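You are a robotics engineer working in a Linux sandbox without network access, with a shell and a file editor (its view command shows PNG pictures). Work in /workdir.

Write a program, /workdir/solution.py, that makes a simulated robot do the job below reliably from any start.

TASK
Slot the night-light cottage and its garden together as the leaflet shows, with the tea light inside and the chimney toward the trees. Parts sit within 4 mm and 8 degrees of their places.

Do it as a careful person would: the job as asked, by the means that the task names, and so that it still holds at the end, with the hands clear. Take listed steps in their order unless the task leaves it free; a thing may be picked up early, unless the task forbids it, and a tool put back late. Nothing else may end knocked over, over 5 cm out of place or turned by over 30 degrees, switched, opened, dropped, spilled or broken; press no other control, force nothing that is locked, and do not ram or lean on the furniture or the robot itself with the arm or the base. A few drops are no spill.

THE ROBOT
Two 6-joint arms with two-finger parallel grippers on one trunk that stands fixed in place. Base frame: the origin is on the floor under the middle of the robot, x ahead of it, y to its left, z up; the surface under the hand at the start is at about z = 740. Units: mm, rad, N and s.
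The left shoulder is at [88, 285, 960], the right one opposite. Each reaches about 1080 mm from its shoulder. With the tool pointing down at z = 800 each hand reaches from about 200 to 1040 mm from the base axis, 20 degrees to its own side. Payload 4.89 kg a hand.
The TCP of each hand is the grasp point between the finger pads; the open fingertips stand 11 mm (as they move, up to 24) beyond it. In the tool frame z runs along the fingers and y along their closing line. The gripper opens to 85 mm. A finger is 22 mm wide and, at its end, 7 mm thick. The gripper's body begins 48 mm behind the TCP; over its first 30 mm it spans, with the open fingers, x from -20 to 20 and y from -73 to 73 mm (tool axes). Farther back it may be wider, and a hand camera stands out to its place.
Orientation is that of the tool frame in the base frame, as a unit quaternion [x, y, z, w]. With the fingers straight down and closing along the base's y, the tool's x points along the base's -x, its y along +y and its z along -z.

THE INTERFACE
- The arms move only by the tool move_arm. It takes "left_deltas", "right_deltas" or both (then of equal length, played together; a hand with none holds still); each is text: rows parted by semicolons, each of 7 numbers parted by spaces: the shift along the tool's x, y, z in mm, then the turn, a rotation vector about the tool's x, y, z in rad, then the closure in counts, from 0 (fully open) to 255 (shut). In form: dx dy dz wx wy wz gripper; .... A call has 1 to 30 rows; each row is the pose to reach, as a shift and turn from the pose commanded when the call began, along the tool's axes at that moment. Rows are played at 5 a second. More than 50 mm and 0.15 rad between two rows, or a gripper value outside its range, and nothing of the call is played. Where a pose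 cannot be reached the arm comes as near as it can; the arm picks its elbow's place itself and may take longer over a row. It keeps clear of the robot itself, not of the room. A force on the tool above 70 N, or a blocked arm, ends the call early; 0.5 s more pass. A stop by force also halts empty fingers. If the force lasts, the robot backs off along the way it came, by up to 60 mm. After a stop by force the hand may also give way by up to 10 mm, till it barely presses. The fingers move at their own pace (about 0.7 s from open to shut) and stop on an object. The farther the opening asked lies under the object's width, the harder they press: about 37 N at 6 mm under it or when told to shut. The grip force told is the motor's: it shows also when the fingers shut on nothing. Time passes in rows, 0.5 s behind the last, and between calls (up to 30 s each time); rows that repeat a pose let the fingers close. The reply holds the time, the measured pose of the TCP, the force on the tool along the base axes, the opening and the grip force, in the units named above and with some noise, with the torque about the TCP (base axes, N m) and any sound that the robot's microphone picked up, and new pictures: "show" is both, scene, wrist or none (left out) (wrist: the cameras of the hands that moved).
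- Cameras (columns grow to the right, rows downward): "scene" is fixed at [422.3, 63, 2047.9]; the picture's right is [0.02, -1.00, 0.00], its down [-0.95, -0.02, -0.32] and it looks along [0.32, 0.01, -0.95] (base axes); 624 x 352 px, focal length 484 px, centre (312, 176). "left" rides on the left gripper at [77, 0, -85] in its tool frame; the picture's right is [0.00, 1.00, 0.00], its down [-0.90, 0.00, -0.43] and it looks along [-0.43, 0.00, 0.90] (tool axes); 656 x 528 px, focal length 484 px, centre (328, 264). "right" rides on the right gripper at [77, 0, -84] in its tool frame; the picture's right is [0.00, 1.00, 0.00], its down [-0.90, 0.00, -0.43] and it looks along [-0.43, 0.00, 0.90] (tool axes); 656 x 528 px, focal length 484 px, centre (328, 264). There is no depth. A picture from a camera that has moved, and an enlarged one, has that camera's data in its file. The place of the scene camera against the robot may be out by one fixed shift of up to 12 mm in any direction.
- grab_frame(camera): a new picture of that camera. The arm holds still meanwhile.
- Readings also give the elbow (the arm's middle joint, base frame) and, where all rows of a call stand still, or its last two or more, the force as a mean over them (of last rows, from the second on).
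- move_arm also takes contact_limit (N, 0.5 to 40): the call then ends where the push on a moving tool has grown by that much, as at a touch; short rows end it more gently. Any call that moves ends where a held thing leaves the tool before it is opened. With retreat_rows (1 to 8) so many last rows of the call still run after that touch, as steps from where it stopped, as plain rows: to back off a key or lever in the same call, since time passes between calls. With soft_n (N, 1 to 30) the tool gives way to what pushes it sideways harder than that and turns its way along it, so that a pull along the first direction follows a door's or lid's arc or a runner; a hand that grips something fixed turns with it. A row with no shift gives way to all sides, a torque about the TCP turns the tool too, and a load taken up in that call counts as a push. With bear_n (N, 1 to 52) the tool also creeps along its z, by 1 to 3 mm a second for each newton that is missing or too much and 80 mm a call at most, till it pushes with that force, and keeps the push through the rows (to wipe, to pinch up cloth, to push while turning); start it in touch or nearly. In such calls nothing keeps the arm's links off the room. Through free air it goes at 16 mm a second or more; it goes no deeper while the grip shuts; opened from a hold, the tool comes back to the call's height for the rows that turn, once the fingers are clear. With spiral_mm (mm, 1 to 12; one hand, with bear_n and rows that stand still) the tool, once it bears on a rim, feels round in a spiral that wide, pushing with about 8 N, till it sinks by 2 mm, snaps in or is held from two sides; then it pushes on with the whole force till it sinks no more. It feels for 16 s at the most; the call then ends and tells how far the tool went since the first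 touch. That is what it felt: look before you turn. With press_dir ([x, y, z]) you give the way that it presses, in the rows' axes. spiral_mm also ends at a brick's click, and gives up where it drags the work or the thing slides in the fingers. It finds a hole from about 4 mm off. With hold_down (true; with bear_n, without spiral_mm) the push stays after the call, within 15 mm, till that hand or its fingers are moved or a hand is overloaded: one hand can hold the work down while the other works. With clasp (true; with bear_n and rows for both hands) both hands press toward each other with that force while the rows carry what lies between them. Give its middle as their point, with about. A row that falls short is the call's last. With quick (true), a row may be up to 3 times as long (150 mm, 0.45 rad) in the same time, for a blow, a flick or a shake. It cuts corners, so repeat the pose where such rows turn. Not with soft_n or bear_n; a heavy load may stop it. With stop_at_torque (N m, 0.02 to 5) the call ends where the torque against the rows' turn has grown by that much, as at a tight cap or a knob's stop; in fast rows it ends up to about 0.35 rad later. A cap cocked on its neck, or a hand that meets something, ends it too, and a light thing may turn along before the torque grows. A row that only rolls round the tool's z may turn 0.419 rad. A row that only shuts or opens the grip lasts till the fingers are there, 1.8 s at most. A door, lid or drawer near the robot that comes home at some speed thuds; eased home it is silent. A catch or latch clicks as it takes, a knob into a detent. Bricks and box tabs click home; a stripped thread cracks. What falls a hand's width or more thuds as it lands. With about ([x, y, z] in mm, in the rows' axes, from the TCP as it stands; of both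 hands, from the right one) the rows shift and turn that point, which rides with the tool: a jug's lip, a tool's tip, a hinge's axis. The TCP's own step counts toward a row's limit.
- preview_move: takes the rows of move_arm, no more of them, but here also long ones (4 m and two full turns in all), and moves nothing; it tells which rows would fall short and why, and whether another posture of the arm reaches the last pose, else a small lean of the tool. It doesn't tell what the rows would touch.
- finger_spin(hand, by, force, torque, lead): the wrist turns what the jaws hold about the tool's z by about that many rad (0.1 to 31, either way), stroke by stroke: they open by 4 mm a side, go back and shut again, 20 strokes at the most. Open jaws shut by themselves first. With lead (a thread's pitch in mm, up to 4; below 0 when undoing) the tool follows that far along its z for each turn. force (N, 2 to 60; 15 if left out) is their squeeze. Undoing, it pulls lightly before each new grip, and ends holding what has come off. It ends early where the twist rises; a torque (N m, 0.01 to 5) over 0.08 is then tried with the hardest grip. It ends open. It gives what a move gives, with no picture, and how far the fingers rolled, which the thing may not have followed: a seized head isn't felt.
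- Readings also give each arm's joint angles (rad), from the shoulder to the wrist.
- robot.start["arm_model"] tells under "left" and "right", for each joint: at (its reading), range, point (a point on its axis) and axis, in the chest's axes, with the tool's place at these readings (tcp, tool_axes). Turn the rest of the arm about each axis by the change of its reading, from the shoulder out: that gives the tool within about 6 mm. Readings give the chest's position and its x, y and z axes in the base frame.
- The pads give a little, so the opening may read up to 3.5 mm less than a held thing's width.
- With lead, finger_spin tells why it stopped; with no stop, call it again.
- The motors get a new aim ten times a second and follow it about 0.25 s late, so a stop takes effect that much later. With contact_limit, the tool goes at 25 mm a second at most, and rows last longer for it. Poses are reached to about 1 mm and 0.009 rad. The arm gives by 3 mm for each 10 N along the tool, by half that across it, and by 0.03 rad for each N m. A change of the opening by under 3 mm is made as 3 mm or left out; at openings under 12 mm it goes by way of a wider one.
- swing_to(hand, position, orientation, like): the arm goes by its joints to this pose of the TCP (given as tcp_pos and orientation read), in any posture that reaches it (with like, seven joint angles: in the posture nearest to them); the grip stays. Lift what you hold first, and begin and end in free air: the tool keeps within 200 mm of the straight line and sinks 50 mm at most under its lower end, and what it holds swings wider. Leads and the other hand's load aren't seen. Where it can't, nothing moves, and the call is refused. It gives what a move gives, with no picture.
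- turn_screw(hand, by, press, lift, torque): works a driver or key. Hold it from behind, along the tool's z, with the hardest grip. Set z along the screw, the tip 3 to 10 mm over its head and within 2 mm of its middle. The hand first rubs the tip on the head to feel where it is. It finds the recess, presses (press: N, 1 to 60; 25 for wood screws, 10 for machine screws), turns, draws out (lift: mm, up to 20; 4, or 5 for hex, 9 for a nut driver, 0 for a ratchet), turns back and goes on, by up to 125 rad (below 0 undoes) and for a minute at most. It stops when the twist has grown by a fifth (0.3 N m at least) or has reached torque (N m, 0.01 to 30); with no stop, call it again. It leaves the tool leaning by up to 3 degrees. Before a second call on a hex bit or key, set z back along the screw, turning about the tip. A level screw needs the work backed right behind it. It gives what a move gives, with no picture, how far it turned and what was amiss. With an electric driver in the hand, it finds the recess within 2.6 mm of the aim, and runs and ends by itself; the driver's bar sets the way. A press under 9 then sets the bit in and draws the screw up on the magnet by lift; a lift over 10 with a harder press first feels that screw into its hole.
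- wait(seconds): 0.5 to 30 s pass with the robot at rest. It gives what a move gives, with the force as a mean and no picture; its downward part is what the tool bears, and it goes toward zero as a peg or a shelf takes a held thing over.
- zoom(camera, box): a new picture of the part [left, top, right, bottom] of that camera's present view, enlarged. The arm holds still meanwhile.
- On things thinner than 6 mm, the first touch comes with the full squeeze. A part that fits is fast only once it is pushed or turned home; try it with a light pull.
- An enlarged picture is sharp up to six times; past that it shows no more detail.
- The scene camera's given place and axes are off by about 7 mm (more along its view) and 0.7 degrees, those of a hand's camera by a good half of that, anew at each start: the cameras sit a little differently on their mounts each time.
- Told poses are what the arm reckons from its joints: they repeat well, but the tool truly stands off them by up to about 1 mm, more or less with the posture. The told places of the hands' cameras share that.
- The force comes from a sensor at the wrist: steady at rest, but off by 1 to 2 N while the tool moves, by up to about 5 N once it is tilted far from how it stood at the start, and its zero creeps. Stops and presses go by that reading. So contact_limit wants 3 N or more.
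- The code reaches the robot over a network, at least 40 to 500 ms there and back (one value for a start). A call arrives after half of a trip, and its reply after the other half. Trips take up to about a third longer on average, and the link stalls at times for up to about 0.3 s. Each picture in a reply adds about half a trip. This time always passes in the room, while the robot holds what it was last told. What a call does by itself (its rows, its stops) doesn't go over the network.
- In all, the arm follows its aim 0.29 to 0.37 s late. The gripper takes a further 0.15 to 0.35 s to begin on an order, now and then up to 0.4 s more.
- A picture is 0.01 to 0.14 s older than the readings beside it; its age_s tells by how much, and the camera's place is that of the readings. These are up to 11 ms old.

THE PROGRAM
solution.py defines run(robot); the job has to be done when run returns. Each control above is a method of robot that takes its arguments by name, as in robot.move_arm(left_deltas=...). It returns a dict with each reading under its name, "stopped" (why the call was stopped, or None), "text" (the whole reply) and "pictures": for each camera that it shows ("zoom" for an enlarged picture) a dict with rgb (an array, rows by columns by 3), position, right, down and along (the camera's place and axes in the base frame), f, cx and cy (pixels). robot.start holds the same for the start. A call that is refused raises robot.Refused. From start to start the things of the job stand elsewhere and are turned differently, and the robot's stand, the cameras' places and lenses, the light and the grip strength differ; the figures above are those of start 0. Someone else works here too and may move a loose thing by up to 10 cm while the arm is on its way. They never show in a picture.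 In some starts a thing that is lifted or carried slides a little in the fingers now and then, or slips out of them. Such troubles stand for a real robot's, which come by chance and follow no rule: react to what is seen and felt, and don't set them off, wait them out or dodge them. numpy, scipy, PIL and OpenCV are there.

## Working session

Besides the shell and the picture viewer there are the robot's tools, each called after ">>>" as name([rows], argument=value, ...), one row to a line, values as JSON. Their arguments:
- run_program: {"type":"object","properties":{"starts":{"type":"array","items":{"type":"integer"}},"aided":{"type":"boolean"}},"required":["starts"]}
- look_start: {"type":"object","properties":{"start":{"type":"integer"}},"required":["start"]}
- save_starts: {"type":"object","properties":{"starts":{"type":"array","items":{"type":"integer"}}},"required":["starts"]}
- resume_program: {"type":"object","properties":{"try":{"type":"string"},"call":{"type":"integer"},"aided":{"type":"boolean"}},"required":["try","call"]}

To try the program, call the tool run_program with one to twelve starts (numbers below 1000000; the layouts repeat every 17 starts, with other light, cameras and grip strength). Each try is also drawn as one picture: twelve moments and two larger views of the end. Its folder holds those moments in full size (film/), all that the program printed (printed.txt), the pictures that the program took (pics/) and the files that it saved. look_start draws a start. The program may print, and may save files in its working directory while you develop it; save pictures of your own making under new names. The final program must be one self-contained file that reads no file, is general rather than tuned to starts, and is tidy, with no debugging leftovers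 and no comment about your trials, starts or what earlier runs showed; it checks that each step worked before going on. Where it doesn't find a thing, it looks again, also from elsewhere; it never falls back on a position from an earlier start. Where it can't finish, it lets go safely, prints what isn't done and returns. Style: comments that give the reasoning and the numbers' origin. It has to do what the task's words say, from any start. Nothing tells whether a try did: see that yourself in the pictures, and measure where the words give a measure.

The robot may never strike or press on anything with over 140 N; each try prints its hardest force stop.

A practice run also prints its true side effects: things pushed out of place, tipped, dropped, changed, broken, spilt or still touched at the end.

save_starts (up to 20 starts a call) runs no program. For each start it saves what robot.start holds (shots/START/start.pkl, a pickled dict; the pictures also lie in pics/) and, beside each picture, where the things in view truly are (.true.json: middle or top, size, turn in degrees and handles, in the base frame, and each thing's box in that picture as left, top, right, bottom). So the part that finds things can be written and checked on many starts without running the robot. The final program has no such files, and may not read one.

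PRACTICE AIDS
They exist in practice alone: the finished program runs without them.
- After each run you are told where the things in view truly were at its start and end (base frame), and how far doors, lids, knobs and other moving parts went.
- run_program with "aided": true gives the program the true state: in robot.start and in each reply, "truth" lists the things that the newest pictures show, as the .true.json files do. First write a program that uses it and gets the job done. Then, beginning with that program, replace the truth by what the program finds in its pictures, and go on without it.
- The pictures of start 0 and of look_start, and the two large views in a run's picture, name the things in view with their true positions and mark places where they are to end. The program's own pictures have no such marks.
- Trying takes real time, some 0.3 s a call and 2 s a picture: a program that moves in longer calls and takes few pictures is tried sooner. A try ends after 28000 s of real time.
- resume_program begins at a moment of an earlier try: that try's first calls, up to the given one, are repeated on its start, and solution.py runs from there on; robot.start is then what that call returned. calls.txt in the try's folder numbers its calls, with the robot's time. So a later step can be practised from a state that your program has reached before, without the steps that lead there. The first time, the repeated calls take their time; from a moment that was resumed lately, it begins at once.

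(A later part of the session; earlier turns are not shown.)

>>> run_program(starts=[69,70,72,74,75,78,80,83])

```text
start 69: the program ran to its end; ended at 2694 s after 966 calls; force stops 0; side effects: none; picture: runs/018_start69/film.png
truly, at the start (base frame, mm): cottage garden base middle [820.0, 68.0, 748.0], turned 141.0 degrees; battery tea light middle [817.0, -313.0, 757.0], turned 160.0 degrees; cottage door wall middle [865.0, 318.0, 778.0], turned -97.0 degrees; cottage window wall middle [904.0, 314.0, 778.0], turned -97.0 degrees; pink cottage gable middle [944.0, 309.0, 786.0], turned -97.0 degrees; pink cottage gable middle [984.0, 304.0, 786.0], turned -97.0 degrees; red cottage roof middle [713.0, 334.0, 771.0], turned -128.0 degrees; grey chimney middle [625.0, 28.0, 762.0], turned -130.0 degrees; green tree stem middle [971.0, -129.0, 781.0], turned -90.0 degrees; green tree crown middle [971.0, -213.0, 789.0], turned -90.0 degrees; teal tree stem middle [931.0, -213.0, 772.0], turned -90.0 degrees; teal tree crown middle [931.0, -129.0, 779.0], turned -90.0 degrees; white picket fence middle [851.0, -126.0, 762.0], turned -90.0 degrees; white picket fence middle [851.0, -216.0, 762.0], turned -90.0 degrees; white picket fence middle [891.0, -171.0, 762.0], turned -90.0 degrees; red toadstool middle [761.0, -330.0, 757.0], turned 84.0 degrees
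truly, at the end (base frame, mm): cottage garden base middle [761.0, 62.0, 748.0], turned 138.0 degrees; cottage window wall middle [758.0, -8.0, 779.0], turned 137.0 degrees; pink cottage gable middle [809.0, -17.0, 797.0], turned -133.0 degrees; pink cottage gable middle [744.0, 43.0, 797.0], turned -132.0 degrees; red cottage roof middle [776.0, 13.0, 831.0], turned 137.0 degrees; grey chimney middle [757.0, 30.0, 862.0], turned 137.0 degrees; green tree stem middle [681.0, 84.0, 782.0], turned 138.0 degrees; green tree crown middle [681.0, 83.0, 801.0], turned -133.0 degrees; teal tree stem middle [718.0, 128.0, 773.0], turned 137.0 degrees; teal tree crown middle [718.0, 128.0, 791.0], turned -133.0 degrees; white picket fence middle [807.0, 107.0, 763.0], turned 138.0 degrees; white picket fence middle [867.0, 52.0, 763.0], turned 138.0 degrees; white picket fence middle [748.0, 161.0, 763.0], turned -42.0 degrees; red toadstool middle [765.0, 105.0, 762.0], turned 6.0 degrees; red toadstool middle [860.0, 20.0, 762.0], turned 178.0 degrees
window wall: the window wall slipped out of the fingers
outer gable: the gable slipped out of the fingers
roof: the roof slipped out of the fingers
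teal stem: the teal stem slipped out of the fingers
green stem: the green stem slipped out of the fingers
green stem: the green stem could not be gripped where it was
fence 1: the fence slipped out of the fingers
fence 2: the fence slipped out of the fingers
fence 2: the fence slipped out of the fingers
fence 3: the fence slipped out of the fingers
fence 3: there is no place to look from
fence 3: there is no place to look from
fence 3: there is no place to look from
Done: all parts were seen in their places.

start 70: the program ran to its end; ended at 1399 s after 553 calls; force stops 0; side effects: none; picture: runs/018_start70/film.png
truly, at the start (base frame, mm): cottage garden base middle [845.0, 10.0, 748.0], turned -90.0 degrees; battery tea light middle [889.0, -81.0, 773.0], turned 142.0 degrees; cottage door wall middle [844.0, 250.0, 778.0], turned -90.0 degrees; cottage window wall middle [884.0, 250.0, 778.0], turned -90.0 degrees; pink cottage gable middle [924.0, 249.0, 786.0], turned -90.0 degrees; pink cottage gable middle [964.0, 249.0, 786.0], turned -90.0 degrees; red cottage roof middle [709.0, 224.0, 771.0], turned -70.0 degrees; grey chimney middle [967.0, -106.0, 762.0], turned -155.0 degrees; green tree stem middle [978.0, -251.0, 781.0], turned -103.0 degrees; green tree crown middle [959.0, -332.0, 789.0], turned -103.0 degrees; teal tree stem middle [920.0, -323.0, 772.0], turned -103.0 degrees; teal tree crown middle [939.0, -242.0, 779.0], turned -103.0 degrees; white picket fence middle [862.0, -220.0, 762.0], turned -103.0 degrees; white picket fence middle [842.0, -308.0, 762.0], turned -103.0 degrees; white picket fence middle [891.0, -273.0, 762.0], turned -103.0 degrees; red toadstool middle [717.0, -3.0, 757.0], turned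 -29.0 degrees
truly, at the end (base frame, mm): cottage garden base middle [826.0, 11.0, 748.0], turned -88.0 degrees; cottage door wall middle [822.0, 56.0, 779.0], turned -88.0 degrees; cottage window wall middle [878.0, 58.0, 779.0], turned -88.0 degrees; pink cottage gable middle [849.0, 101.0, 797.0], turned 2.0 degrees; pink cottage gable middle [852.0, 13.0, 797.0], turned 2.0 degrees; red cottage roof middle [850.0, 57.0, 831.0], turned -88.0 degrees; grey chimney middle [852.0, 30.0, 861.0], turned -88.0 degrees; green tree stem middle [866.0, -62.0, 782.0], turned -88.0 degrees; green tree crown middle [866.0, -63.0, 801.0], turned -179.0 degrees; teal tree stem middle [808.0, -65.0, 773.0], turned -88.0 degrees; teal tree crown middle [809.0, -65.0, 791.0], turned -178.0 degrees; white picket fence middle [762.0, 13.0, 763.0], turned -89.0 degrees; white picket fence middle [759.0, 95.0, 763.0], turned -88.0 degrees; white picket fence middle [764.0, -67.0, 763.0], turned -88.0 degrees; red toadstool middle [793.0, -17.0, 762.0], turned -7.0 degrees; red toadstool middle [787.0, 111.0, 762.0], turned -37.0 degrees
roof: the roof slipped out of the fingers
toadstool 1: the toadstool slipped out of the fingers
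Done: all parts were seen in their places.

start 72: the program ran to its end; ended at 2050 s after 685 calls; force stops 0; side effects: none; picture: runs/018_start72/film.png
truly, at the start (base frame, mm): cottage garden base middle [806.0, 32.0, 748.0], turned -166.0 degrees; battery tea light middle [775.0, 88.0, 773.0], turned -155.0 degrees; cottage door wall middle [852.0, 277.0, 778.0], turned -84.0 degrees; cottage window wall middle [892.0, 281.0, 778.0], turned -84.0 degrees; pink cottage gable middle [932.0, 285.0, 786.0], turned -84.0 degrees; pink cottage gable middle [972.0, 289.0, 786.0], turned -84.0 degrees; red cottage roof middle [725.0, 280.0, 771.0], turned -13.0 degrees; grey chimney middle [803.0, -269.0, 762.0], turned -122.0 degrees; green tree stem middle [984.0, -181.0, 781.0], turned -89.0 degrees; green tree crown middle [985.0, -265.0, 789.0], turned -89.0 degrees; teal tree stem middle [945.0, -266.0, 772.0], turned -89.0 degrees; teal tree crown middle [944.0, -182.0, 779.0], turned -89.0 degrees; white picket fence middle [864.0, -180.0, 762.0], turned -89.0 degrees; white picket fence middle [865.0, -270.0, 762.0], turned -89.0 degrees; white picket fence middle [904.0, -224.0, 762.0], turned -89.0 degrees; red toadstool middle [729.0, -355.0, 757.0], turned 100.0 degrees
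truly, at the end (base frame, mm): cottage garden base middle [796.0, 42.0, 748.0], turned -166.0 degrees; battery tea light middle [847.0, 27.0, 768.0], turned -145.0 degrees; cottage door wall middle [840.0, 55.0, 779.0], turned -166.0 degrees; cottage window wall middle [853.0, 0.0, 779.0], turned 14.0 degrees; pink cottage gable middle [889.0, 38.0, 797.0], turned -76.0 degrees; pink cottage gable middle [804.0, 18.0, 797.0], turned -76.0 degrees; red cottage roof middle [846.0, 28.0, 831.0], turned -166.0 degrees; grey chimney middle [822.0, 22.0, 861.0], turned -166.0 degrees; green tree stem middle [734.0, -12.0, 782.0], turned 14.0 degrees; green tree crown middle [734.0, -12.0, 801.0], turned 104.0 degrees; teal tree stem middle [718.0, 44.0, 773.0], turned -166.0 degrees; teal tree crown middle [718.0, 44.0, 791.0], turned -76.0 degrees; white picket fence middle [865.0, 124.0, 763.0], turned -166.0 degrees; white picket fence middle [785.0, 105.0, 763.0], turned 13.0 degrees; white picket fence middle [707.0, 86.0, 763.0], turned -166.0 degrees; red toadstool middle [763.0, 69.0, 762.0], turned -94.0 degrees
tea light: the tea light slipped out of the fingers
door wall: the door wall slipped out of the fingers
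chimney: the chimney slipped out of the fingers
teal stem: the teal stem slipped out of the fingers
toadstool 1: the toadstool slipped out of the fingers
toadstool 2: the toadstool slipped out of the fingers
fence 3: the fence slipped out of the fingers
Done: all parts were seen in their places.

start 74: the program ran to its end; ended at 1705 s after 641 calls; force stops 0; side effects: none; picture: runs/018_start74/film.png
truly, at the start (base frame, mm): cottage garden base middle [870.0, 7.0, 748.0], turned -81.0 degrees; battery tea light middle [903.0, -38.0, 773.0], turned -172.0 degrees; cottage door wall middle [857.0, 247.0, 778.0], turned -83.0 degrees; cottage window wall middle [897.0, 252.0, 778.0], turned -83.0 degrees; pink cottage gable middle [937.0, 256.0, 786.0], turned -83.0 degrees; pink cottage gable middle [976.0, 261.0, 786.0], turned -83.0 degrees; red cottage roof middle [705.0, 295.0, 771.0], turned 31.0 degrees; grey chimney middle [696.0, -384.0, 750.0], turned -12.0 degrees; green tree stem middle [978.0, -240.0, 781.0], turned -102.0 degrees; green tree crown middle [961.0, -322.0, 789.0], turned -102.0 degrees; teal tree stem middle [921.0, -314.0, 772.0], turned -102.0 degrees; teal tree crown middle [938.0, -232.0, 779.0], turned -102.0 degrees; white picket fence middle [861.0, -212.0, 762.0], turned -102.0 degrees; white picket fence middle [842.0, -301.0, 762.0], turned -102.0 degrees; white picket fence middle [891.0, -265.0, 762.0], turned -102.0 degrees; red toadstool middle [739.0, 157.0, 757.0], turned -106.0 degrees
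truly, at the end (base frame, mm): cottage garden base middle [812.0, -21.0, 748.0], turned -78.0 degrees; cottage door wall middle [800.0, 23.0, 779.0], turned -78.0 degrees; pink cottage gable middle [818.0, 72.0, 797.0], turned 12.0 degrees; pink cottage gable middle [836.0, -14.0, 797.0], turned -168.0 degrees; red cottage roof middle [827.0, 29.0, 831.0], turned -78.0 degrees; grey chimney middle [832.0, 3.0, 861.0], turned -78.0 degrees; green tree stem middle [864.0, -85.0, 782.0], turned -78.0 degrees; green tree crown middle [864.0, -85.0, 801.0], turned -168.0 degrees; teal tree stem middle [808.0, -99.0, 773.0], turned -78.0 degrees; teal tree crown middle [808.0, -99.0, 791.0], turned -168.0 degrees; white picket fence middle [748.0, -30.0, 763.0], turned -78.0 degrees; white picket fence middle [731.0, 50.0, 763.0], turned -79.0 degrees; white picket fence middle [765.0, -108.0, 763.0], turned -78.0 degrees; red toadstool middle [784.0, -53.0, 762.0], turned -32.0 degrees; red toadstool middle [755.0, 72.0, 762.0], turned 115.0 degrees; small parts block middle [698.0, -251.0, 747.0], turned -80.0 degrees
inner gable: the gable slipped out of the fingers
inner gable: the gable could not be gripped where it was
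roof: the roof slipped out of the fingers
chimney: the chimney slipped out of the fingers
green crown: the green crown slipped out of the fingers
fence 2: the fence slipped out of the fingers
Done: all parts were seen in their places.

start 75: the program ran to its end; ended at 2418 s after 932 calls; force stops 0; side effects: none; picture: runs/018_start75/film.png
truly, at the start (base frame, mm): cottage garden base middle [914.0, -12.0, 748.0], turned -88.0 degrees; battery tea light middle [850.0, 127.0, 757.0], turned -146.0 degrees; cottage door wall middle [829.0, 269.0, 778.0], turned -93.0 degrees; cottage window wall middle [869.0, 267.0, 778.0], turned -93.0 degrees; pink cottage gable middle [909.0, 265.0, 786.0], turned -93.0 degrees; pink cottage gable middle [949.0, 263.0, 786.0], turned -93.0 degrees; red cottage roof middle [703.0, 273.0, 771.0], turned -118.0 degrees; grey chimney middle [635.0, -71.0, 762.0], turned 49.0 degrees; green tree stem middle [945.0, -243.0, 781.0], turned -94.0 degrees; green tree crown middle [939.0, -327.0, 789.0], turned -94.0 degrees; teal tree stem middle [899.0, -324.0, 772.0], turned -94.0 degrees; teal tree crown middle [905.0, -240.0, 779.0], turned -94.0 degrees; white picket fence middle [826.0, -231.0, 762.0], turned -94.0 degrees; white picket fence middle [819.0, -321.0, 762.0], turned -94.0 degrees; white picket fence middle [862.0, -279.0, 762.0], turned -94.0 degrees; red toadstool middle [673.0, 58.0, 757.0], turned -9.0 degrees
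truly, at the end (base frame, mm): cottage garden base middle [808.0, -1.0, 748.0], turned -84.0 degrees; cottage door wall middle [801.0, 43.0, 779.0], turned 96.0 degrees; cottage window wall middle [857.0, 49.0, 779.0], turned -84.0 degrees; pink cottage gable middle [825.0, 90.0, 797.0], turned -174.0 degrees; pink cottage gable middle [834.0, 2.0, 797.0], turned -174.0 degrees; red cottage roof middle [829.0, 47.0, 831.0], turned -84.0 degrees; grey chimney middle [832.0, 21.0, 862.0], turned 96.0 degrees; green tree stem middle [853.0, -71.0, 782.0], turned -83.0 degrees; green tree crown middle [853.0, -71.0, 801.0], turned 7.0 degrees; teal tree stem middle [796.0, -79.0, 773.0], turned -83.0 degrees; teal tree crown middle [796.0, -79.0, 791.0], turned -173.0 degrees; white picket fence middle [744.0, -4.0, 763.0], turned -84.0 degrees; white picket fence middle [736.0, 78.0, 763.0], turned -85.0 degrees; white picket fence middle [752.0, -83.0, 763.0], turned -85.0 degrees; red toadstool middle [777.0, -30.0, 762.0], turned -68.0 degrees; red toadstool middle [762.0, 97.0, 762.0], turned 60.0 degrees
tea light: the base has been moved
door wall: the door wall slipped out of the fingers
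window wall: the window wall slipped out of the fingers
window wall: the window wall could not be gripped where it was
outer gable: the gable slipped out of the fingers
inner gable: the gable slipped out of the fingers
teal stem: the teal stem slipped out of the fingers
teal stem: the teal stem could not be gripped where it was
teal stem: the teal stem slipped out of the fingers
teal stem: the teal stem slipped out of the fingers
toadstool 2: the toadstool slipped out of the fingers
fence 2: the fence slipped out of the fingers
Done: all parts were seen in their places.

start 78: the program ran to its end; ended at 3214 s after 1302 calls; force stops 0; side effects: cottage chimney on the floor; picture: runs/018_start78/film.png
truly, at the start (base frame, mm): cottage garden base middle [765.0, -100.0, 748.0], turned 168.0 degrees; battery tea light middle [663.0, -16.0, 773.0], turned -161.0 degrees; cottage door wall middle [856.0, 148.0, 778.0], turned -89.0 degrees; cottage window wall middle [896.0, 149.0, 778.0], turned -89.0 degrees; pink cottage gable middle [936.0, 150.0, 786.0], turned -89.0 degrees; pink cottage gable middle [976.0, 151.0, 786.0], turned -89.0 degrees; red cottage roof middle [731.0, 264.0, 771.0], turned -170.0 degrees; grey chimney middle [899.0, -171.0, 750.0], turned -138.0 degrees; green tree stem middle [954.0, -268.0, 781.0], turned -87.0 degrees; green tree crown middle [958.0, -352.0, 789.0], turned -87.0 degrees; teal tree stem middle [919.0, -354.0, 772.0], turned -87.0 degrees; teal tree crown middle [914.0, -271.0, 779.0], turned -87.0 degrees; white picket fence middle [834.0, -272.0, 762.0], turned -87.0 degrees; white picket fence middle [839.0, -361.0, 762.0], turned -87.0 degrees; white picket fence middle [876.0,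 -315.0, 762.0], turned -87.0 degrees; red toadstool middle [1049.0, -347.0, 757.0], turned -20.0 degrees
truly, at the end (base frame, mm): cottage garden base middle [761.0, -55.0, 748.0], turned 160.0 degrees; battery tea light middle [794.0, -95.0, 768.0], turned -168.0 degrees; cottage door wall middle [804.0, -69.0, 779.0], turned -20.0 degrees; cottage window wall middle [785.0, -122.0, 779.0], turned -20.0 degrees; pink cottage gable middle [836.0, -110.0, 797.0], turned -110.0 degrees; pink cottage gable middle [754.0, -80.0, 797.0], turned -110.0 degrees; red cottage roof middle [795.0, -95.0, 831.0], turned 160.0 degrees; grey chimney middle [361.0, -774.0, 10.0], turned -139.0 degrees; green tree stem middle [678.0, -67.0, 782.0], turned -20.0 degrees; green tree crown middle [678.0, -67.0, 801.0], turned 70.0 degrees; teal tree stem middle [696.0, -11.0, 773.0], turned -20.0 degrees; teal tree crown middle [696.0, -12.0, 791.0], turned 71.0 degrees; white picket fence middle [863.0, -24.0, 763.0], turned -20.0 degrees; white picket fence middle [786.0, 4.0, 763.0], turned -20.0 degrees; white picket fence middle [711.0, 30.0, 763.0], turned -20.0 degrees; red toadstool middle [748.0, -15.0, 762.0], turned -121.0 degrees
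inner gable: the gable slipped out of the fingers
roof: the left hand was held up on its way
chimney: the chimney slipped out of the fingers
chimney: the chimney was not found
chimney: the chimney was not found
chimney: the chimney was not found
chimney: the chimney was not found
chimney: the chimney was not found
chimney: the chimney was not found
chimney: the chimney was not found
chimney: the chimney was not found
chimney: the chimney was not found
chimney: the chimney was not found
chimney: the chimney was not found
teal stem: the teal stem slipped out of the fingers
green crown: the green crown slipped out of the fingers
toadstool 1: the toadstool slipped out of the fingers
toadstool 1: the left hand was held up on its way
fence 1: the fence slipped out of the fingers
fence 2: the left hand was held up on its way
chimney: the chimney was not found
chimney: the chimney was not found
chimney: the chimney was not found
chimney: the chimney was not found
Stopped: dev budget
Not done: chimney

start 80: the program ran to its end; ended at 1690 s after 676 calls; force stops 0; side effects: none; picture: runs/018_start80/film.png
truly, at the start (base frame, mm): cottage garden base middle [874.0, 106.0, 748.0], turned -71.0 degrees; battery tea light middle [778.0, 161.0, 773.0], turned 60.0 degrees; cottage door wall middle [857.0, 358.0, 778.0], turned -84.0 degrees; cottage window wall middle [897.0, 362.0, 778.0], turned -84.0 degrees; pink cottage gable middle [937.0, 366.0, 786.0], turned -84.0 degrees; pink cottage gable middle [977.0, 369.0, 786.0], turned -84.0 degrees; red cottage roof middle [718.0, 408.0, 771.0], turned 153.0 degrees; grey chimney middle [670.0, 6.0, 762.0], turned 84.0 degrees; green tree stem middle [981.0, -131.0, 781.0], turned -94.0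 degrees; green tree crown middle [976.0, -215.0, 789.0], turned -94.0 degrees; teal tree stem middle [936.0, -213.0, 772.0], turned -94.0 degrees; teal tree crown middle [941.0, -129.0, 779.0], turned -94.0 degrees; white picket fence middle [861.0, -121.0, 762.0], turned -94.0 degrees; white picket fence middle [856.0, -211.0, 762.0], turned -94.0 degrees; white picket fence middle [898.0, -168.0, 762.0], turned -94.0 degrees; red toadstool middle [837.0, -309.0, 757.0], turned -52.0 degrees
truly, at the end (base frame, mm): cottage garden base middle [756.0, 106.0, 748.0], turned -59.0 degrees; battery tea light middle [755.0, 158.0, 768.0], turned 137.0 degrees; cottage door wall middle [731.0, 144.0, 779.0], turned -59.0 degrees; cottage window wall middle [779.0, 172.0, 779.0], turned -59.0 degrees; pink cottage gable middle [733.0, 195.0, 797.0], turned 31.0 degrees; pink cottage gable middle [777.0, 120.0, 797.0], turned -149.0 degrees; red cottage roof middle [755.0, 158.0, 831.0], turned -59.0 degrees; grey chimney middle [768.0, 135.0, 861.0], turned 121.0 degrees; green tree stem middle [827.0, 62.0, 782.0], turned -59.0 degrees; green tree crown middle [827.0, 62.0, 801.0], turned -149.0 degrees; teal tree stem middle [778.0, 31.0, 773.0], turned -59.0 degrees; teal tree crown middle [778.0, 30.0, 791.0], turned -149.0 degrees; white picket fence middle [699.0, 77.0, 763.0], turned -60.0 degrees; white picket fence middle [657.0, 148.0, 763.0], turned -59.0 degrees; white picket fence middle [740.0, 8.0, 763.0], turned 121.0 degrees; red toadstool middle [740.0, 67.0, 762.0], turned 30.0 degrees
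tea light: the tea light slipped out of the fingers
green crown: the green crown slipped out of the fingers
toadstool 1: the toadstool slipped out of the fingers
toadstool 1: the toadstool could not be gripped where it was
fence 1: the fence slipped out of the fingers
fence 2: the fence slipped out of the fingers
Done: all parts were seen in their places.

start 83: the program ran to its end; ended at 2014 s after 735 calls; force stops 0; side effects: none; picture: runs/018_start83/film.png
truly, at the start (base frame, mm): cottage garden base middle [878.0, 9.0, 748.0], turned 78.0 degrees; battery tea light middle [670.0, -188.0, 763.0], turned 15.0 degrees; cottage door wall middle [825.0, 264.0, 778.0], turned -72.0 degrees; cottage window wall middle [863.0, 276.0, 778.0], turned -72.0 degrees; pink cottage gable middle [901.0, 288.0, 786.0], turned -72.0 degrees; pink cottage gable middle [939.0, 300.0, 786.0], turned -72.0 degrees; red cottage roof middle [691.0, 173.0, 771.0], turned -97.0 degrees; grey chimney middle [663.0, 29.0, 762.0], turned -175.0 degrees; green tree stem middle [954.0, -189.0, 781.0], turned -92.0 degrees; green tree crown middle [951.0, -273.0, 789.0], turned -92.0 degrees; teal tree stem middle [911.0, -271.0, 772.0], turned -92.0 degrees; teal tree crown middle [914.0, -188.0, 779.0], turned -92.0 degrees; white picket fence middle [834.0, -182.0, 762.0], turned -92.0 degrees; white picket fence middle [831.0, -272.0, 762.0], turned -92.0 degrees; white picket fence middle [872.0, -228.0, 762.0], turned -92.0 degrees; red toadstool middle [702.0, 25.0, 757.0], turned 176.0 degrees
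truly, at the end (base frame, mm): cottage garden base middle [767.0, 4.0, 748.0], turned 83.0 degrees; cottage door wall middle [763.0, -41.0, 779.0], turned 83.0 degrees; cottage window wall middle [708.0, -33.0, 779.0], turned -97.0 degrees; pink cottage gable middle [730.0, -80.0, 797.0], turned -7.0 degrees; pink cottage gable middle [741.0, 7.0, 797.0], turned -7.0 degrees; red cottage roof middle [735.0, -36.0, 831.0], turned 83.0 degrees; grey chimney middle [738.0, -10.0, 861.0], turned 83.0 degrees; green tree stem middle [739.0, 83.0, 782.0], turned -97.0 degrees; green tree crown middle [739.0, 83.0, 801.0], turned 173.0 degrees; teal tree stem middle [797.0, 77.0, 773.0], turned -97.0 degrees; teal tree crown middle [797.0, 77.0, 791.0], turned 173.0 degrees; white picket fence middle [830.0, -8.0, 763.0], turned -98.0 degrees; white picket fence middle [819.0, -90.0, 763.0], turned -98.0 degrees; white picket fence middle [840.0, 71.0, 763.0], turned -97.0 degrees; red toadstool middle [804.0, 25.0, 762.0], turned 64.0 degrees; red toadstool middle [790.0, -102.0, 762.0], turned -86.0 degrees
tea light: the tea light slipped out of the fingers
door wall: the door wall slipped out of the fingers
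outer gable: the gable slipped out of the fingers
inner gable: the gable slipped out of the fingers
green stem: the green stem slipped out of the fingers
green crown: the green crown slipped out of the fingers
toadstool 2: the toadstool slipped out of the fingers
Done: all parts were seen in their places.
```

```bash
cd /workdir; f(){ grep -v "gauge\|touch\| seat\| moved" runs/018_start$1/log.txt | sed -n "/$2/,\$p" | head -$3 | cut -c1-$4; echo; }; f 78 "= chimney" 9 200; grep -B2 "held up" runs/018_start78/log.txt | cut -c1-260; echo; f 69 "= fence 2" 36 190; f 75 "= teal stem" 30 190; grep "the held thing left" runs/018_*/log.txt | cut -c1-130
```

```text
 624 #252 ===== chimney
 648 #259 take chimney resting [ 899.1 -170.9  750. ] tilt 90 right cost 20 tool tilt 0 w 18
 675 #265  closed 18.0 off [ 0.1  0.2 -0.2] [-0.3, -0.1, 0.7]
 676 #266 HAND_OVER right
 711 #280  closed 20.1 off [-0.3 -0.   0.2] [-0.4, -1.0, 1.4]
 723 #285 FORCED DROP chimney at [760.7 -44.3 925.2]
 725 #286 TROUBLE in play the chimney slipped out of the fingers 0.97/292 | None [12.1, 29.1]
 725 #286 HUNT chimney
 749 #294  find chimney False lost [0. 0. 0.] tilt 11

 551 #221 ===== roof
 570 #225   STOP left stopped in row 27 (left hand): the arm was blocked (forearm on something outside); the commanded pose is now the measured one
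 570 #225 TROUBLE in travel the left hand was held up on its way 0.95/3747 0.96/753 0.92/801 0.88/578 | stopped in row 27 (left hand): the arm was blocked (forearm on something outside); the commanded pose is now the measured one [85.2, 16.1]
--
2295 #916 SET_DOWN left
2311 #922   STOP left stopped in row 6 (left hand): the arm was blocked; the commanded pose is now the measured one
2311 #922 TROUBLE in travel the left hand was held up on its way 0.91/82 | stopped in row 6 (left hand): the arm was blocked; the commanded pose is now the measured one [32.9, 85.2]
--
2588 #1036  closed 4.7 off [-0.  -0.  -0.2] [1.5, 0.9, -0.1]
2596 #1039   STOP left stopped in row 4 (left hand): the arm was blocked (forearm on something outside); the commanded pose is now the measured one
2596 #1039 TROUBLE in travel the left hand was held up on its way 0.99/205 | stopped in row 4 (left hand): the arm was blocked (forearm on something outside); the commanded pose is now the measured one [85.2, 4.7]

2248 #803 ===== fence 2
2260 #806 take fence slotted [ 824.5 -134.7  762.5] tilt 0 right cost 51 tool tilt 0 w 5.0
2275 #812  closed 4.8 off [ 0.5 -0.4  0.4] [1.2, -0.8, 1.2]
2278 #813 FORCED DROP fence at [ 824.3 -134.6  778.9]
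2280 #814 TROUBLE in play the fence slipped out of the fingers 0.86/198 | None [16.0, 0.0]
2280 #814 HUNT fence
2297 #821  find fence True leaning [  0.2  -1.2 -16.1] tilt 0
2308 #825 take fence leaning [ 824.4 -136.5  762.7] tilt 0 right cost 65 tool tilt 0 w 5.0
2326 #831  closed 4.8 off [ 0.1 -0.   0.2] [1.2, -1.6, 1.2]
2330 #833 TROUBLE in play the fence slipped out of the fingers 0.94/206 | stopped in row 8 (right hand): the held thing left the tool; the commanded pose is now the measured one [16.0, 0.0]
2330 #833 HUNT fence
2347 #840  find fence True leaning [   0.4   -0.1 -149.1] tilt 0
2362 #845 take fence leaning [ 824.5 -132.   762.6] tilt 0 right cost 51 tool tilt 0 w 5.0
2383 #852  closed 4.8 off [-0.4 -0.  -0.1] [1.4, -1.0, 0.9]
2414 #869 ===== fence 3
2428 #873 take fence slotted [ 862.6 -179.9  762.8] tilt 0 right cost 56 tool tilt 15 w 5.0
2443 #879  closed 4.8 off [ 0.1 -0.2 -0.1] [2.2, -1.7, 0.1]
2450 #881 FORCED DROP fence at [768.2 112.1 930.1]
2452 #882 TROUBLE in play the fence slipped out of the fingers 0.97/212 | None [85.2, 0.0]
2452 #882 HUNT fence
2482 #891  find fence True resting [ 142.9   -1.5 -187.7] tilt 90
2505 #896 take fence resting [911.  110.5 742.5] tilt 90 left cost 51 tool tilt 0 w 36.5
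2523 #902  closed 35.5 off [-0.1  0.7  0.6] [-0.4, 1.2, -0.2]
2525 #903 HAND_OVER left
2548 #915  closed 5.3 off [-0.1 -0.1  0.1] [0.7, -1.5, -0.2]
2564 #920 TROUBLE in aim there is no place to look from 0.89/604 | None [46.8, 4.8]
2566 #921 TROUBLE in aim there is no place to look from 0.89/604 | None [46.8, 4.8]
2568 #922 TROUBLE in aim there is no place to look from 0.89/604 | None [46.8, 4.8]
2568 #922 SET_DOWN right
2596 #931 take fence resting [636.2 -53.1 758.3] tilt 0 left cost 37 tool tilt 14 w 5.0
2620 #938  closed 4.8 off [0.  0.4 0.3] [0.6, 1.6, -1.1]
2645 #954 INSPECT
2693 #966 END wall 2818 cpu 377

 962 #382 ===== teal stem
 974 #386 take teal stem slotted [ 897.6 -323.5  771.7] tilt 0 right cost 57 tool tilt 29 w 5.0
 989 #392  closed 5.3 off [-1.  -0.7  0.2] [-0.4, 0.7, -0.8]
 992 #394 FORCED DROP teal stem at [ 897.1 -321.6  921. ]
 995 #395 TROUBLE in play the teal stem slipped out of the fingers 0.82/110 | None [85.2, 0.0]
 995 #395 HUNT teal stem
1015 #402  find teal stem True leaning [  33.1   40.6 -151.5] tilt 66
1028 #406 TROUBLE in fetch the teal stem could not be gripped where it was 0.34/614 | None [85.2, 85.2]
1043 #410 FREE_UP teal stem
1043 #410 DRAG teal stem
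1058 #414   tap off [-0.5 -0.4  0.7] lean 20 [0.4, -0.1, 0.3] None
1065 #415   press off [ 1.7  1.3 -9.6] lean 20 [3.6, 4.8, 10.1] None
1080 #421  find tree rack False resting [0. 0. 0.] tilt 0
1080 #421  find teal stem True resting [ 1.  -1.9 -4.2] tilt 90
1080 #421 HUNT tree rack
1103 #428  find tree rack False lost [0. 0. 0.] tilt 0
1142 #446  find tree rack True resting [-14.6 -23.4   0. ] tilt 0
1142 #446  dragged teal stem True wanted [-23.  -39.8   0. ] went [-21.2 -38.1 -12.4] resting
1157 #450 FREE_UP teal stem
1157 #450 DRAG teal stem
1171 #454   tap off [0.8 0.3 3.5] lean 0 [0.0, 0.7, 0.6] stopped in row 11 (right hand): the force on the tool change
1178 #455   press off [ 1.2  1.8 -0.1] lean 0 [3.6, 4.0, 8.9] None
1194 #461  find tree rack False resting [0. 0. 0.] tilt 0
1194 #461 HUNT tree rack
1213 #467  find tree rack True resting [-14.6 -27.1   0. ] tilt 0
1213 #467  dragged teal stem True wanted [-23.  -39.8   0. ] went [-15.4 -31.7   0. ] resting
1224 #471 FREE_UP teal stem
1224 #471 DRAG teal stem
1240 #475   tap off [-0.2 -0.3  3.7] lean 0 [0.3, 0.8, 0.6] stopped in row 11 (right hand): the force on the tool change
1247 #476   press off [ 2.2  1.4 -0.3] lean 0 [2.2, 3.9, 10.0] None

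runs/018_start69/log.txt: 898 #335 TROUBLE in play the teal stem slipped out of the fingers 0.98/127 | stopped in row 13 (right ha
runs/018_start69/log.txt:2330 #833 TROUBLE in play the fence slipped out of the fingers 0.94/206 | stopped in row 8 (right hand): 
runs/018_start70/log.txt: 538 #208 TROUBLE in play the roof slipped out of the fingers 0.96/716 | stopped in row 4 (left hand): th
runs/018_start72/log.txt: 928 #316 TROUBLE in play the teal stem slipped out of the fingers 0.91/263 | stopped in row 8 (right han
runs/018_start75/log.txt:1418 #538 TROUBLE in play the teal stem slipped out of the fingers 0.98/209 | stopped in row 21 (right ha
runs/018_start75/log.txt:1476 #559 TROUBLE in play the teal stem slipped out of the fingers 0.99/258 | stopped in row 5 (right han
```

```bash
cd /workdir; ls; wc -l dev/src/*.py; cat dev/build.sh; cat dev/src/f_arms.py
```

```text
__pycache__
dev
pics
runs
shots
solution.py
start0
    94 dev/src/a_head.py
   360 dev/src/b_shapes.py
   269 dev/src/c_vision.py
   134 dev/src/d_search.py
   156 dev/src/e_scene.py
   203 dev/src/f_arms.py
   219 dev/src/g_grips.py
   245 dev/src/h_mover.py
   249 dev/src/i_hands.py
   277 dev/src/j_job.py
  2206 total
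#!/bin/bash
# build.sh [extra files...] : joins dev/src into solution.py
cd /workdir; cat dev/src/*.py "$@" > solution.py; python3 -m py_compile solution.py && wc -l solution.py

# ---------------------------------------------------------------- the arms

# Read off the arm model: both long links, the wrist's steps aside and ahead, and wrist to TCP.
UPPER_ARM, FOREARM, SIDE_STEP, WRIST_STEP, TOOL_LENGTH = 425.0, 392.0, 134.0, 100.0, 242.0
REACH = UPPER_ARM + FOREARM - 4          # the last millimetres of a straight arm are not to be relied on
ROLL_LIMIT = 170.0                       # the last joint turns 175 degrees either way
LINK_RADIUS = 52.0
APART = 40.0                             # with less room between the arms the robot may stop short of a pose
_PITCH = np.radians(25.5)                # each hand camera leans this far toward the fingers
CAMERA = tool_pose((77, 0, -85), (-np.sin(_PITCH), 0, np.cos(_PITCH)), -X)
OPENINGS, COUNTS = (0, 4.8, 11.2, 21.3, 35.3, 52.4, 85.1), (255, 240, 220, 190, 150, 100, 0)


class Arm:
    """What an arm can reach in the posture that it starts in: elbow up, wrist ahead."""

    def __init__(self, start, hand):
        chest = pose(start['chest position'], np.transpose(start['chest axes']))
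        self.shoulder = apply(chest, start['arm_model'][hand]['point'][0])
        self.side = np.sign(self.shoulder[1])
        self.rest = tool_pose((410, 375 * self.side, 1040), -Z, Y)
        # A wall stands at the table's left end, 600 mm or more from the robot's middle; the right side is open.
        self.bound = 560 if hand == 'left' else 750

    def wrist(self, p, along):
        """The arm's plane (outward and across), the wrist's middle axis, and the forearm's end in that plane."""
        centre = p - TOOL_LENGTH * along - self.shoulder
        swing = math.atan2(centre[1], centre[0]) + self.side * math.asin(SIDE_STEP / max(math.hypot(*centre[:2]), 200))
        out = np.array([math.cos(swing), math.sin(swing), 0])
        axis = (along @ out) * Z - along[2] * out
        axis /= max(math.hypot(*axis), 1e-9)
        end = centre - WRIST_STEP * axis
        return out, np.array([-out[1], out[0], 0]), axis, np.array([end @ out, end[2]])

    def roll(self, T):
        axis = self.wrist(T[:3, 3], T[:3, 2])[2]
        return math.degrees(math.atan2(T[:3, 1] @ axis, -T[:3, 0] @ axis))

    def rolled(self, p, along, roll):
        return tool_pose(p, along, np.cross(self.wrist(p, along)[2], along)) @ turn(Z, roll)

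    def stretch(self, p, along):
        """How much farther (mm) the arm could stretch."""
        return REACH - norm(self.wrist(p, along)[3])

    def spare(self, T):
        """How far the pose is inside the arm's range; below zero it is out of reach."""
        out, across, axis, end = self.wrist(T[:3, 3], T[:3, 2])
        length = norm(end)
        # The wrist locks when the tool lies across the arm's plane, and folds up when it points back.
        awkward = abs(T[:3, 2] @ across) > 0.88 or axis[2] < -0.8 or axis @ out < -0.1 or end[0] < 150 or length < 260
        return -100 if awkward or abs(self.roll(T)) > ROLL_LIMIT else REACH - length

    def links(self, T):
        """Points along the middle of the arm's links, from the upper arm to the wrist."""
        out, across, axis, end = self.wrist(T[:3, 3], T[:3, 2])
        length = min(norm(end), UPPER_ARM + FOREARM)
        rise = np.arctan2(end[1], end[0]) + np.arccos(np.clip(
            (UPPER_ARM ** 2 + length ** 2 - FOREARM ** 2) / (2 * UPPER_ARM * length), -1, 1))
        inward, centre = -self.side * SIDE_STEP * across, T[:3, 3] - TOOL_LENGTH * T[:3, 2]
        elbow = self.shoulder + UPPER_ARM * (np.cos(rise) * out + np.sin(rise) * Z)
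        knuckle = centre - WRIST_STEP * axis
        # The elbow's housing stands out on the inner side by a third of the side step.
        joints = np.array([self.shoulder + inward, elbow + 1.33 * inward, elbow, knuckle - inward, knuckle, centre])
        return np.vstack([np.linspace(a, b, n) for a, b, n in zip(joints, joints[1:], (8, 4, 9, 3, 3))])

    def bulk(self, T):
        """The links and the gripper with its camera, as points at most LINK_RADIUS inside the skin."""
        hand = [(0, 0, -190), (0, 0, -140), (55, 0, -100), (0, 30, -80), (0, -30, -80), (0, 15, -25), (0, -15, -25)]
        return np.vstack([self.links(T), apply(T, hand)])

    def keeps_in(self, T):
        return np.max(self.side * self.bulk(T)[:, 1]) + LINK_RADIUS < self.bound

    def sweep(self, A, B, level):
        """The poses on the way from A to B: up to a height, across, and down."""
        a, b, rolls = A[:3, 3], B[:3, 3], (self.roll(A), self.roll(B))

        def stage(share, z):
            p, along = np.r_[(a + (b - a) * share)[:2], z], unit(A[:3, 2] * (1 - share) + B[:3, 2] * share)
            for _ in range(40):          # where the arm would fall short, the tool leans outward
                if self.stretch(p, along) > 0:
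                    break
                along = unit(along + 0.015 * unit(p - self.shoulder))
            return self.rolled(p, along, rolls[0] * (1 - share) + rolls[1] * share)
        steps = int(max(norm((b - a)[:2]) / 20, abs(rolls[1] - rolls[0]) / 6, angle(A[:3, 2], B[:3, 2]) / 4)) + 2
        up, down = [np.linspace(end, level, int(abs(level - end) / 15) + 2) for end in (a[2], b[2])]
        return ([stage(0, z) for z in up[1:]], [stage(share, level) for share in np.linspace(0, 1, steps)[1:]],
                [stage(1, z) for z in down[-2:0:-1]] + [B])


class Room:
    """How much room there is among some points, and over the table unless that is left out. More than 30 mm reads 30."""

    def __init__(self, clouds, floor=TABLE):
        self.points, self.floor = np.vstack(list(clouds) + [np.full((1, 3), 1e5)]), floor
        self.points = self.points[self.points[:, 2] > floor + 2]
        self.tree = cKDTree(self.points)

    def gripper(self, T, opening, enough=30.0):
        """The room of the pads, and that of the rest of the gripper."""
        frames, halves = gripper_boxes(round(opening))
        frames, spans = T @ frames, norm(halves, axis=1)
        gaps = np.minimum(frames[:, 2, 3] - np.sum(np.abs(frames[:, 2, :3]) * halves, axis=1) - self.floor, enough)
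        for k, near in enumerate(self.tree.query_ball_point(frames[:, :3, 3], spans + enough, return_sorted=False)):
            if near:
                outside = np.abs((self.points[near] - frames[k, :3, 3]) @ frames[k, :3, :3]) - halves[k]
                gaps[k] = min(gaps[k], np.min(norm(np.maximum(outside, 0), axis=1) + np.minimum(outside.max(1), 0)))
        return gaps[:2].min(), gaps[2:].min()

    def balls(self, centres, radius=0.0):
        nearest = self.tree.query(centres, distance_upper_bound=radius + 30)[0].min()
        return min(nearest - radius, centres[:, 2].min() - self.floor - radius, 30.0)


class Rig:
    """The robot's controls in terms of poses."""

    def __init__(self, robot):
        self.robot, self.now = robot, robot.start
        self.arms = {hand: Arm(robot.start, hand) for hand in HANDS}
        self.aims = {hand: self.tool(hand) for hand in HANDS}        # rows count from the commanded pose
        self.counts = {hand: 0 for hand in HANDS}
        self.fixes = {hand: np.eye(4) for hand in HANDS}             # how each camera truly sits on its mount
        self.casts = {hand: np.zeros(3) for hand in HANDS}           # and how it tints colours
        self.slack = 5.0                                             # how far off that may still be, in mm

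    def tool(self, hand):
        return pose(self.now[hand + '_tcp_pos'], Rotation.from_quat(self.now[hand + '_orientation']).as_matrix())

    def opening(self, hand):
        return max(self.now[hand + '_opening'], 0.0)

    def play(self, hand, poses, **options):
        """Plays poses as rows; returns why the robot stopped early, or None."""
        for first in range(0, len(poses), 30):
            part = poses[first:first + 30]
            rows = [' '.join('%.4f' % v for v in untwist(inv(self.aims[hand]) @ T)) + ' %d' % self.counts[hand] for T in part]
            self.now = self.robot.move_arm(**{hand + '_deltas': ';'.join(rows)}, **options)
            self.aims[hand] = self.tool(hand) if self.now['stopped'] or 'bear_n' in options else part[-1]
            if self.now['stopped']:
                return self.now['stopped']
        return None

    def follow(self, hand, *legs, pace=45.0, **options):
        """Moves through the poses of each leg at 'pace' mm a row at most, starting and ending each gently."""
        rows = [self.aims[hand]]
        for leg in legs:
            poses, done = [rows[-1]] + list(leg), 0.0
            # A turn counts as 5.7 mm a degree, which keeps the fastest row under the limit of 0.15 rad.
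            marks = np.cumsum([0] + [max(mm, 5.7 * degrees, 1e-6) for mm, degrees in map(gap, poses, poses[1:])])
            while done < marks[-1] - 0.01:
                done = min(done + min(pace, 8 + done, 6 + (marks[-1] - done) / 2), marks[-1])
                k = min(np.searchsorted(marks, done), len(marks) - 1)
                rows.append(between(poses[k - 1], poses[k], (done - marks[k - 1]) / (marks[k] - marks[k - 1])))
        stopped = self.play(hand, rows[1:] + rows[-1:], **options)
        # Poses are reached to about 1 mm. More than that in free air is what the arm had given in a press before.
        if gap(self.aims[hand], self.tool(hand))[0] > 2.5 and norm(self.now[hand + '_wrist_force']) < 5:
            self.aims[hand] = self.tool(hand)
        return stopped

    def steer(self, hand, T, **options):
        """A short straight move that also takes up what the tool stands off its aim.

        Only half of that is taken up: the joints move in steps, so part of it is new at every pose.
        """
        self.aims[hand] = between(self.aims[hand], self.tool(hand), 0.5)
        return self.follow(hand, [T], pace=12, **options)

    def open_to(self, hand, opening):
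        counts = int(round(np.interp(opening, OPENINGS, COUNTS)))
        if counts != self.counts[hand]:
            self.counts[hand] = counts
            self.play(hand, [self.aims[hand]] * 4)

    def view(self, hand, around=None, radius=0):
        """A picture from a hand's camera; enlarged to a ball around a point, if one is given."""
        box = None
        if around is not None:
            lens = self.robot.start['pictures'][hand]
            size, p = np.array(lens['rgb'].shape[1::-1]), apply(inv(self.tool(hand) @ CAMERA @ self.fixes[hand]), around)
            half = size / 2 * np.clip(2 * radius * lens['f'] / max(p[2], 50) / size[1], 1 / 5, 1)
            middle = np.clip(p[:2] / max(p[2], 50) * lens['f'] + (lens['cx'], lens['cy']), half, size - half)
            box = [int(v) for v in np.r_[middle - half, middle + half]] if half[0] < 0.4 * size[0] else None
        reply = self.robot.zoom(camera=hand, box=box) if box else self.robot.grab_frame(camera=hand)
        view = View(reply['pictures']['zoom' if box else hand], self.fixes[hand], self.casts[hand], self.slack)
        view.hand, view.tool = hand, pose(self.now[hand + '_tcp_pos'], view.told[:3, :3] @ CAMERA[:3, :3].T)
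        view.hands = [Thing('hand', view.tool, gripper_shape(round(self.opening(hand), 1), True)),
                      Thing('hand', self.tool(OTHER[hand]), gripper_shape(round(self.opening(OTHER[hand]), 1), False))]
        return view


def bearing(azimuth, elevation):
    a, e = np.radians([azimuth, elevation])
    return np.array([np.cos(a) * np.cos(e), np.sin(a) * np.cos(e), np.sin(e)])


def camera_pose(target, distance, azimuth, elevation, twirl=0):
    """The tool pose whose camera sees the target from that direction, 6 degrees off the picture's middle and clear of the fingers."""
    away = bearing(azimuth, elevation)
    return tool_pose(target + distance * away, -away, bearing(azimuth, elevation + 90)) @ turn(Z, twirl) @ turn(X, -6) @ inv(CAMERA)
```

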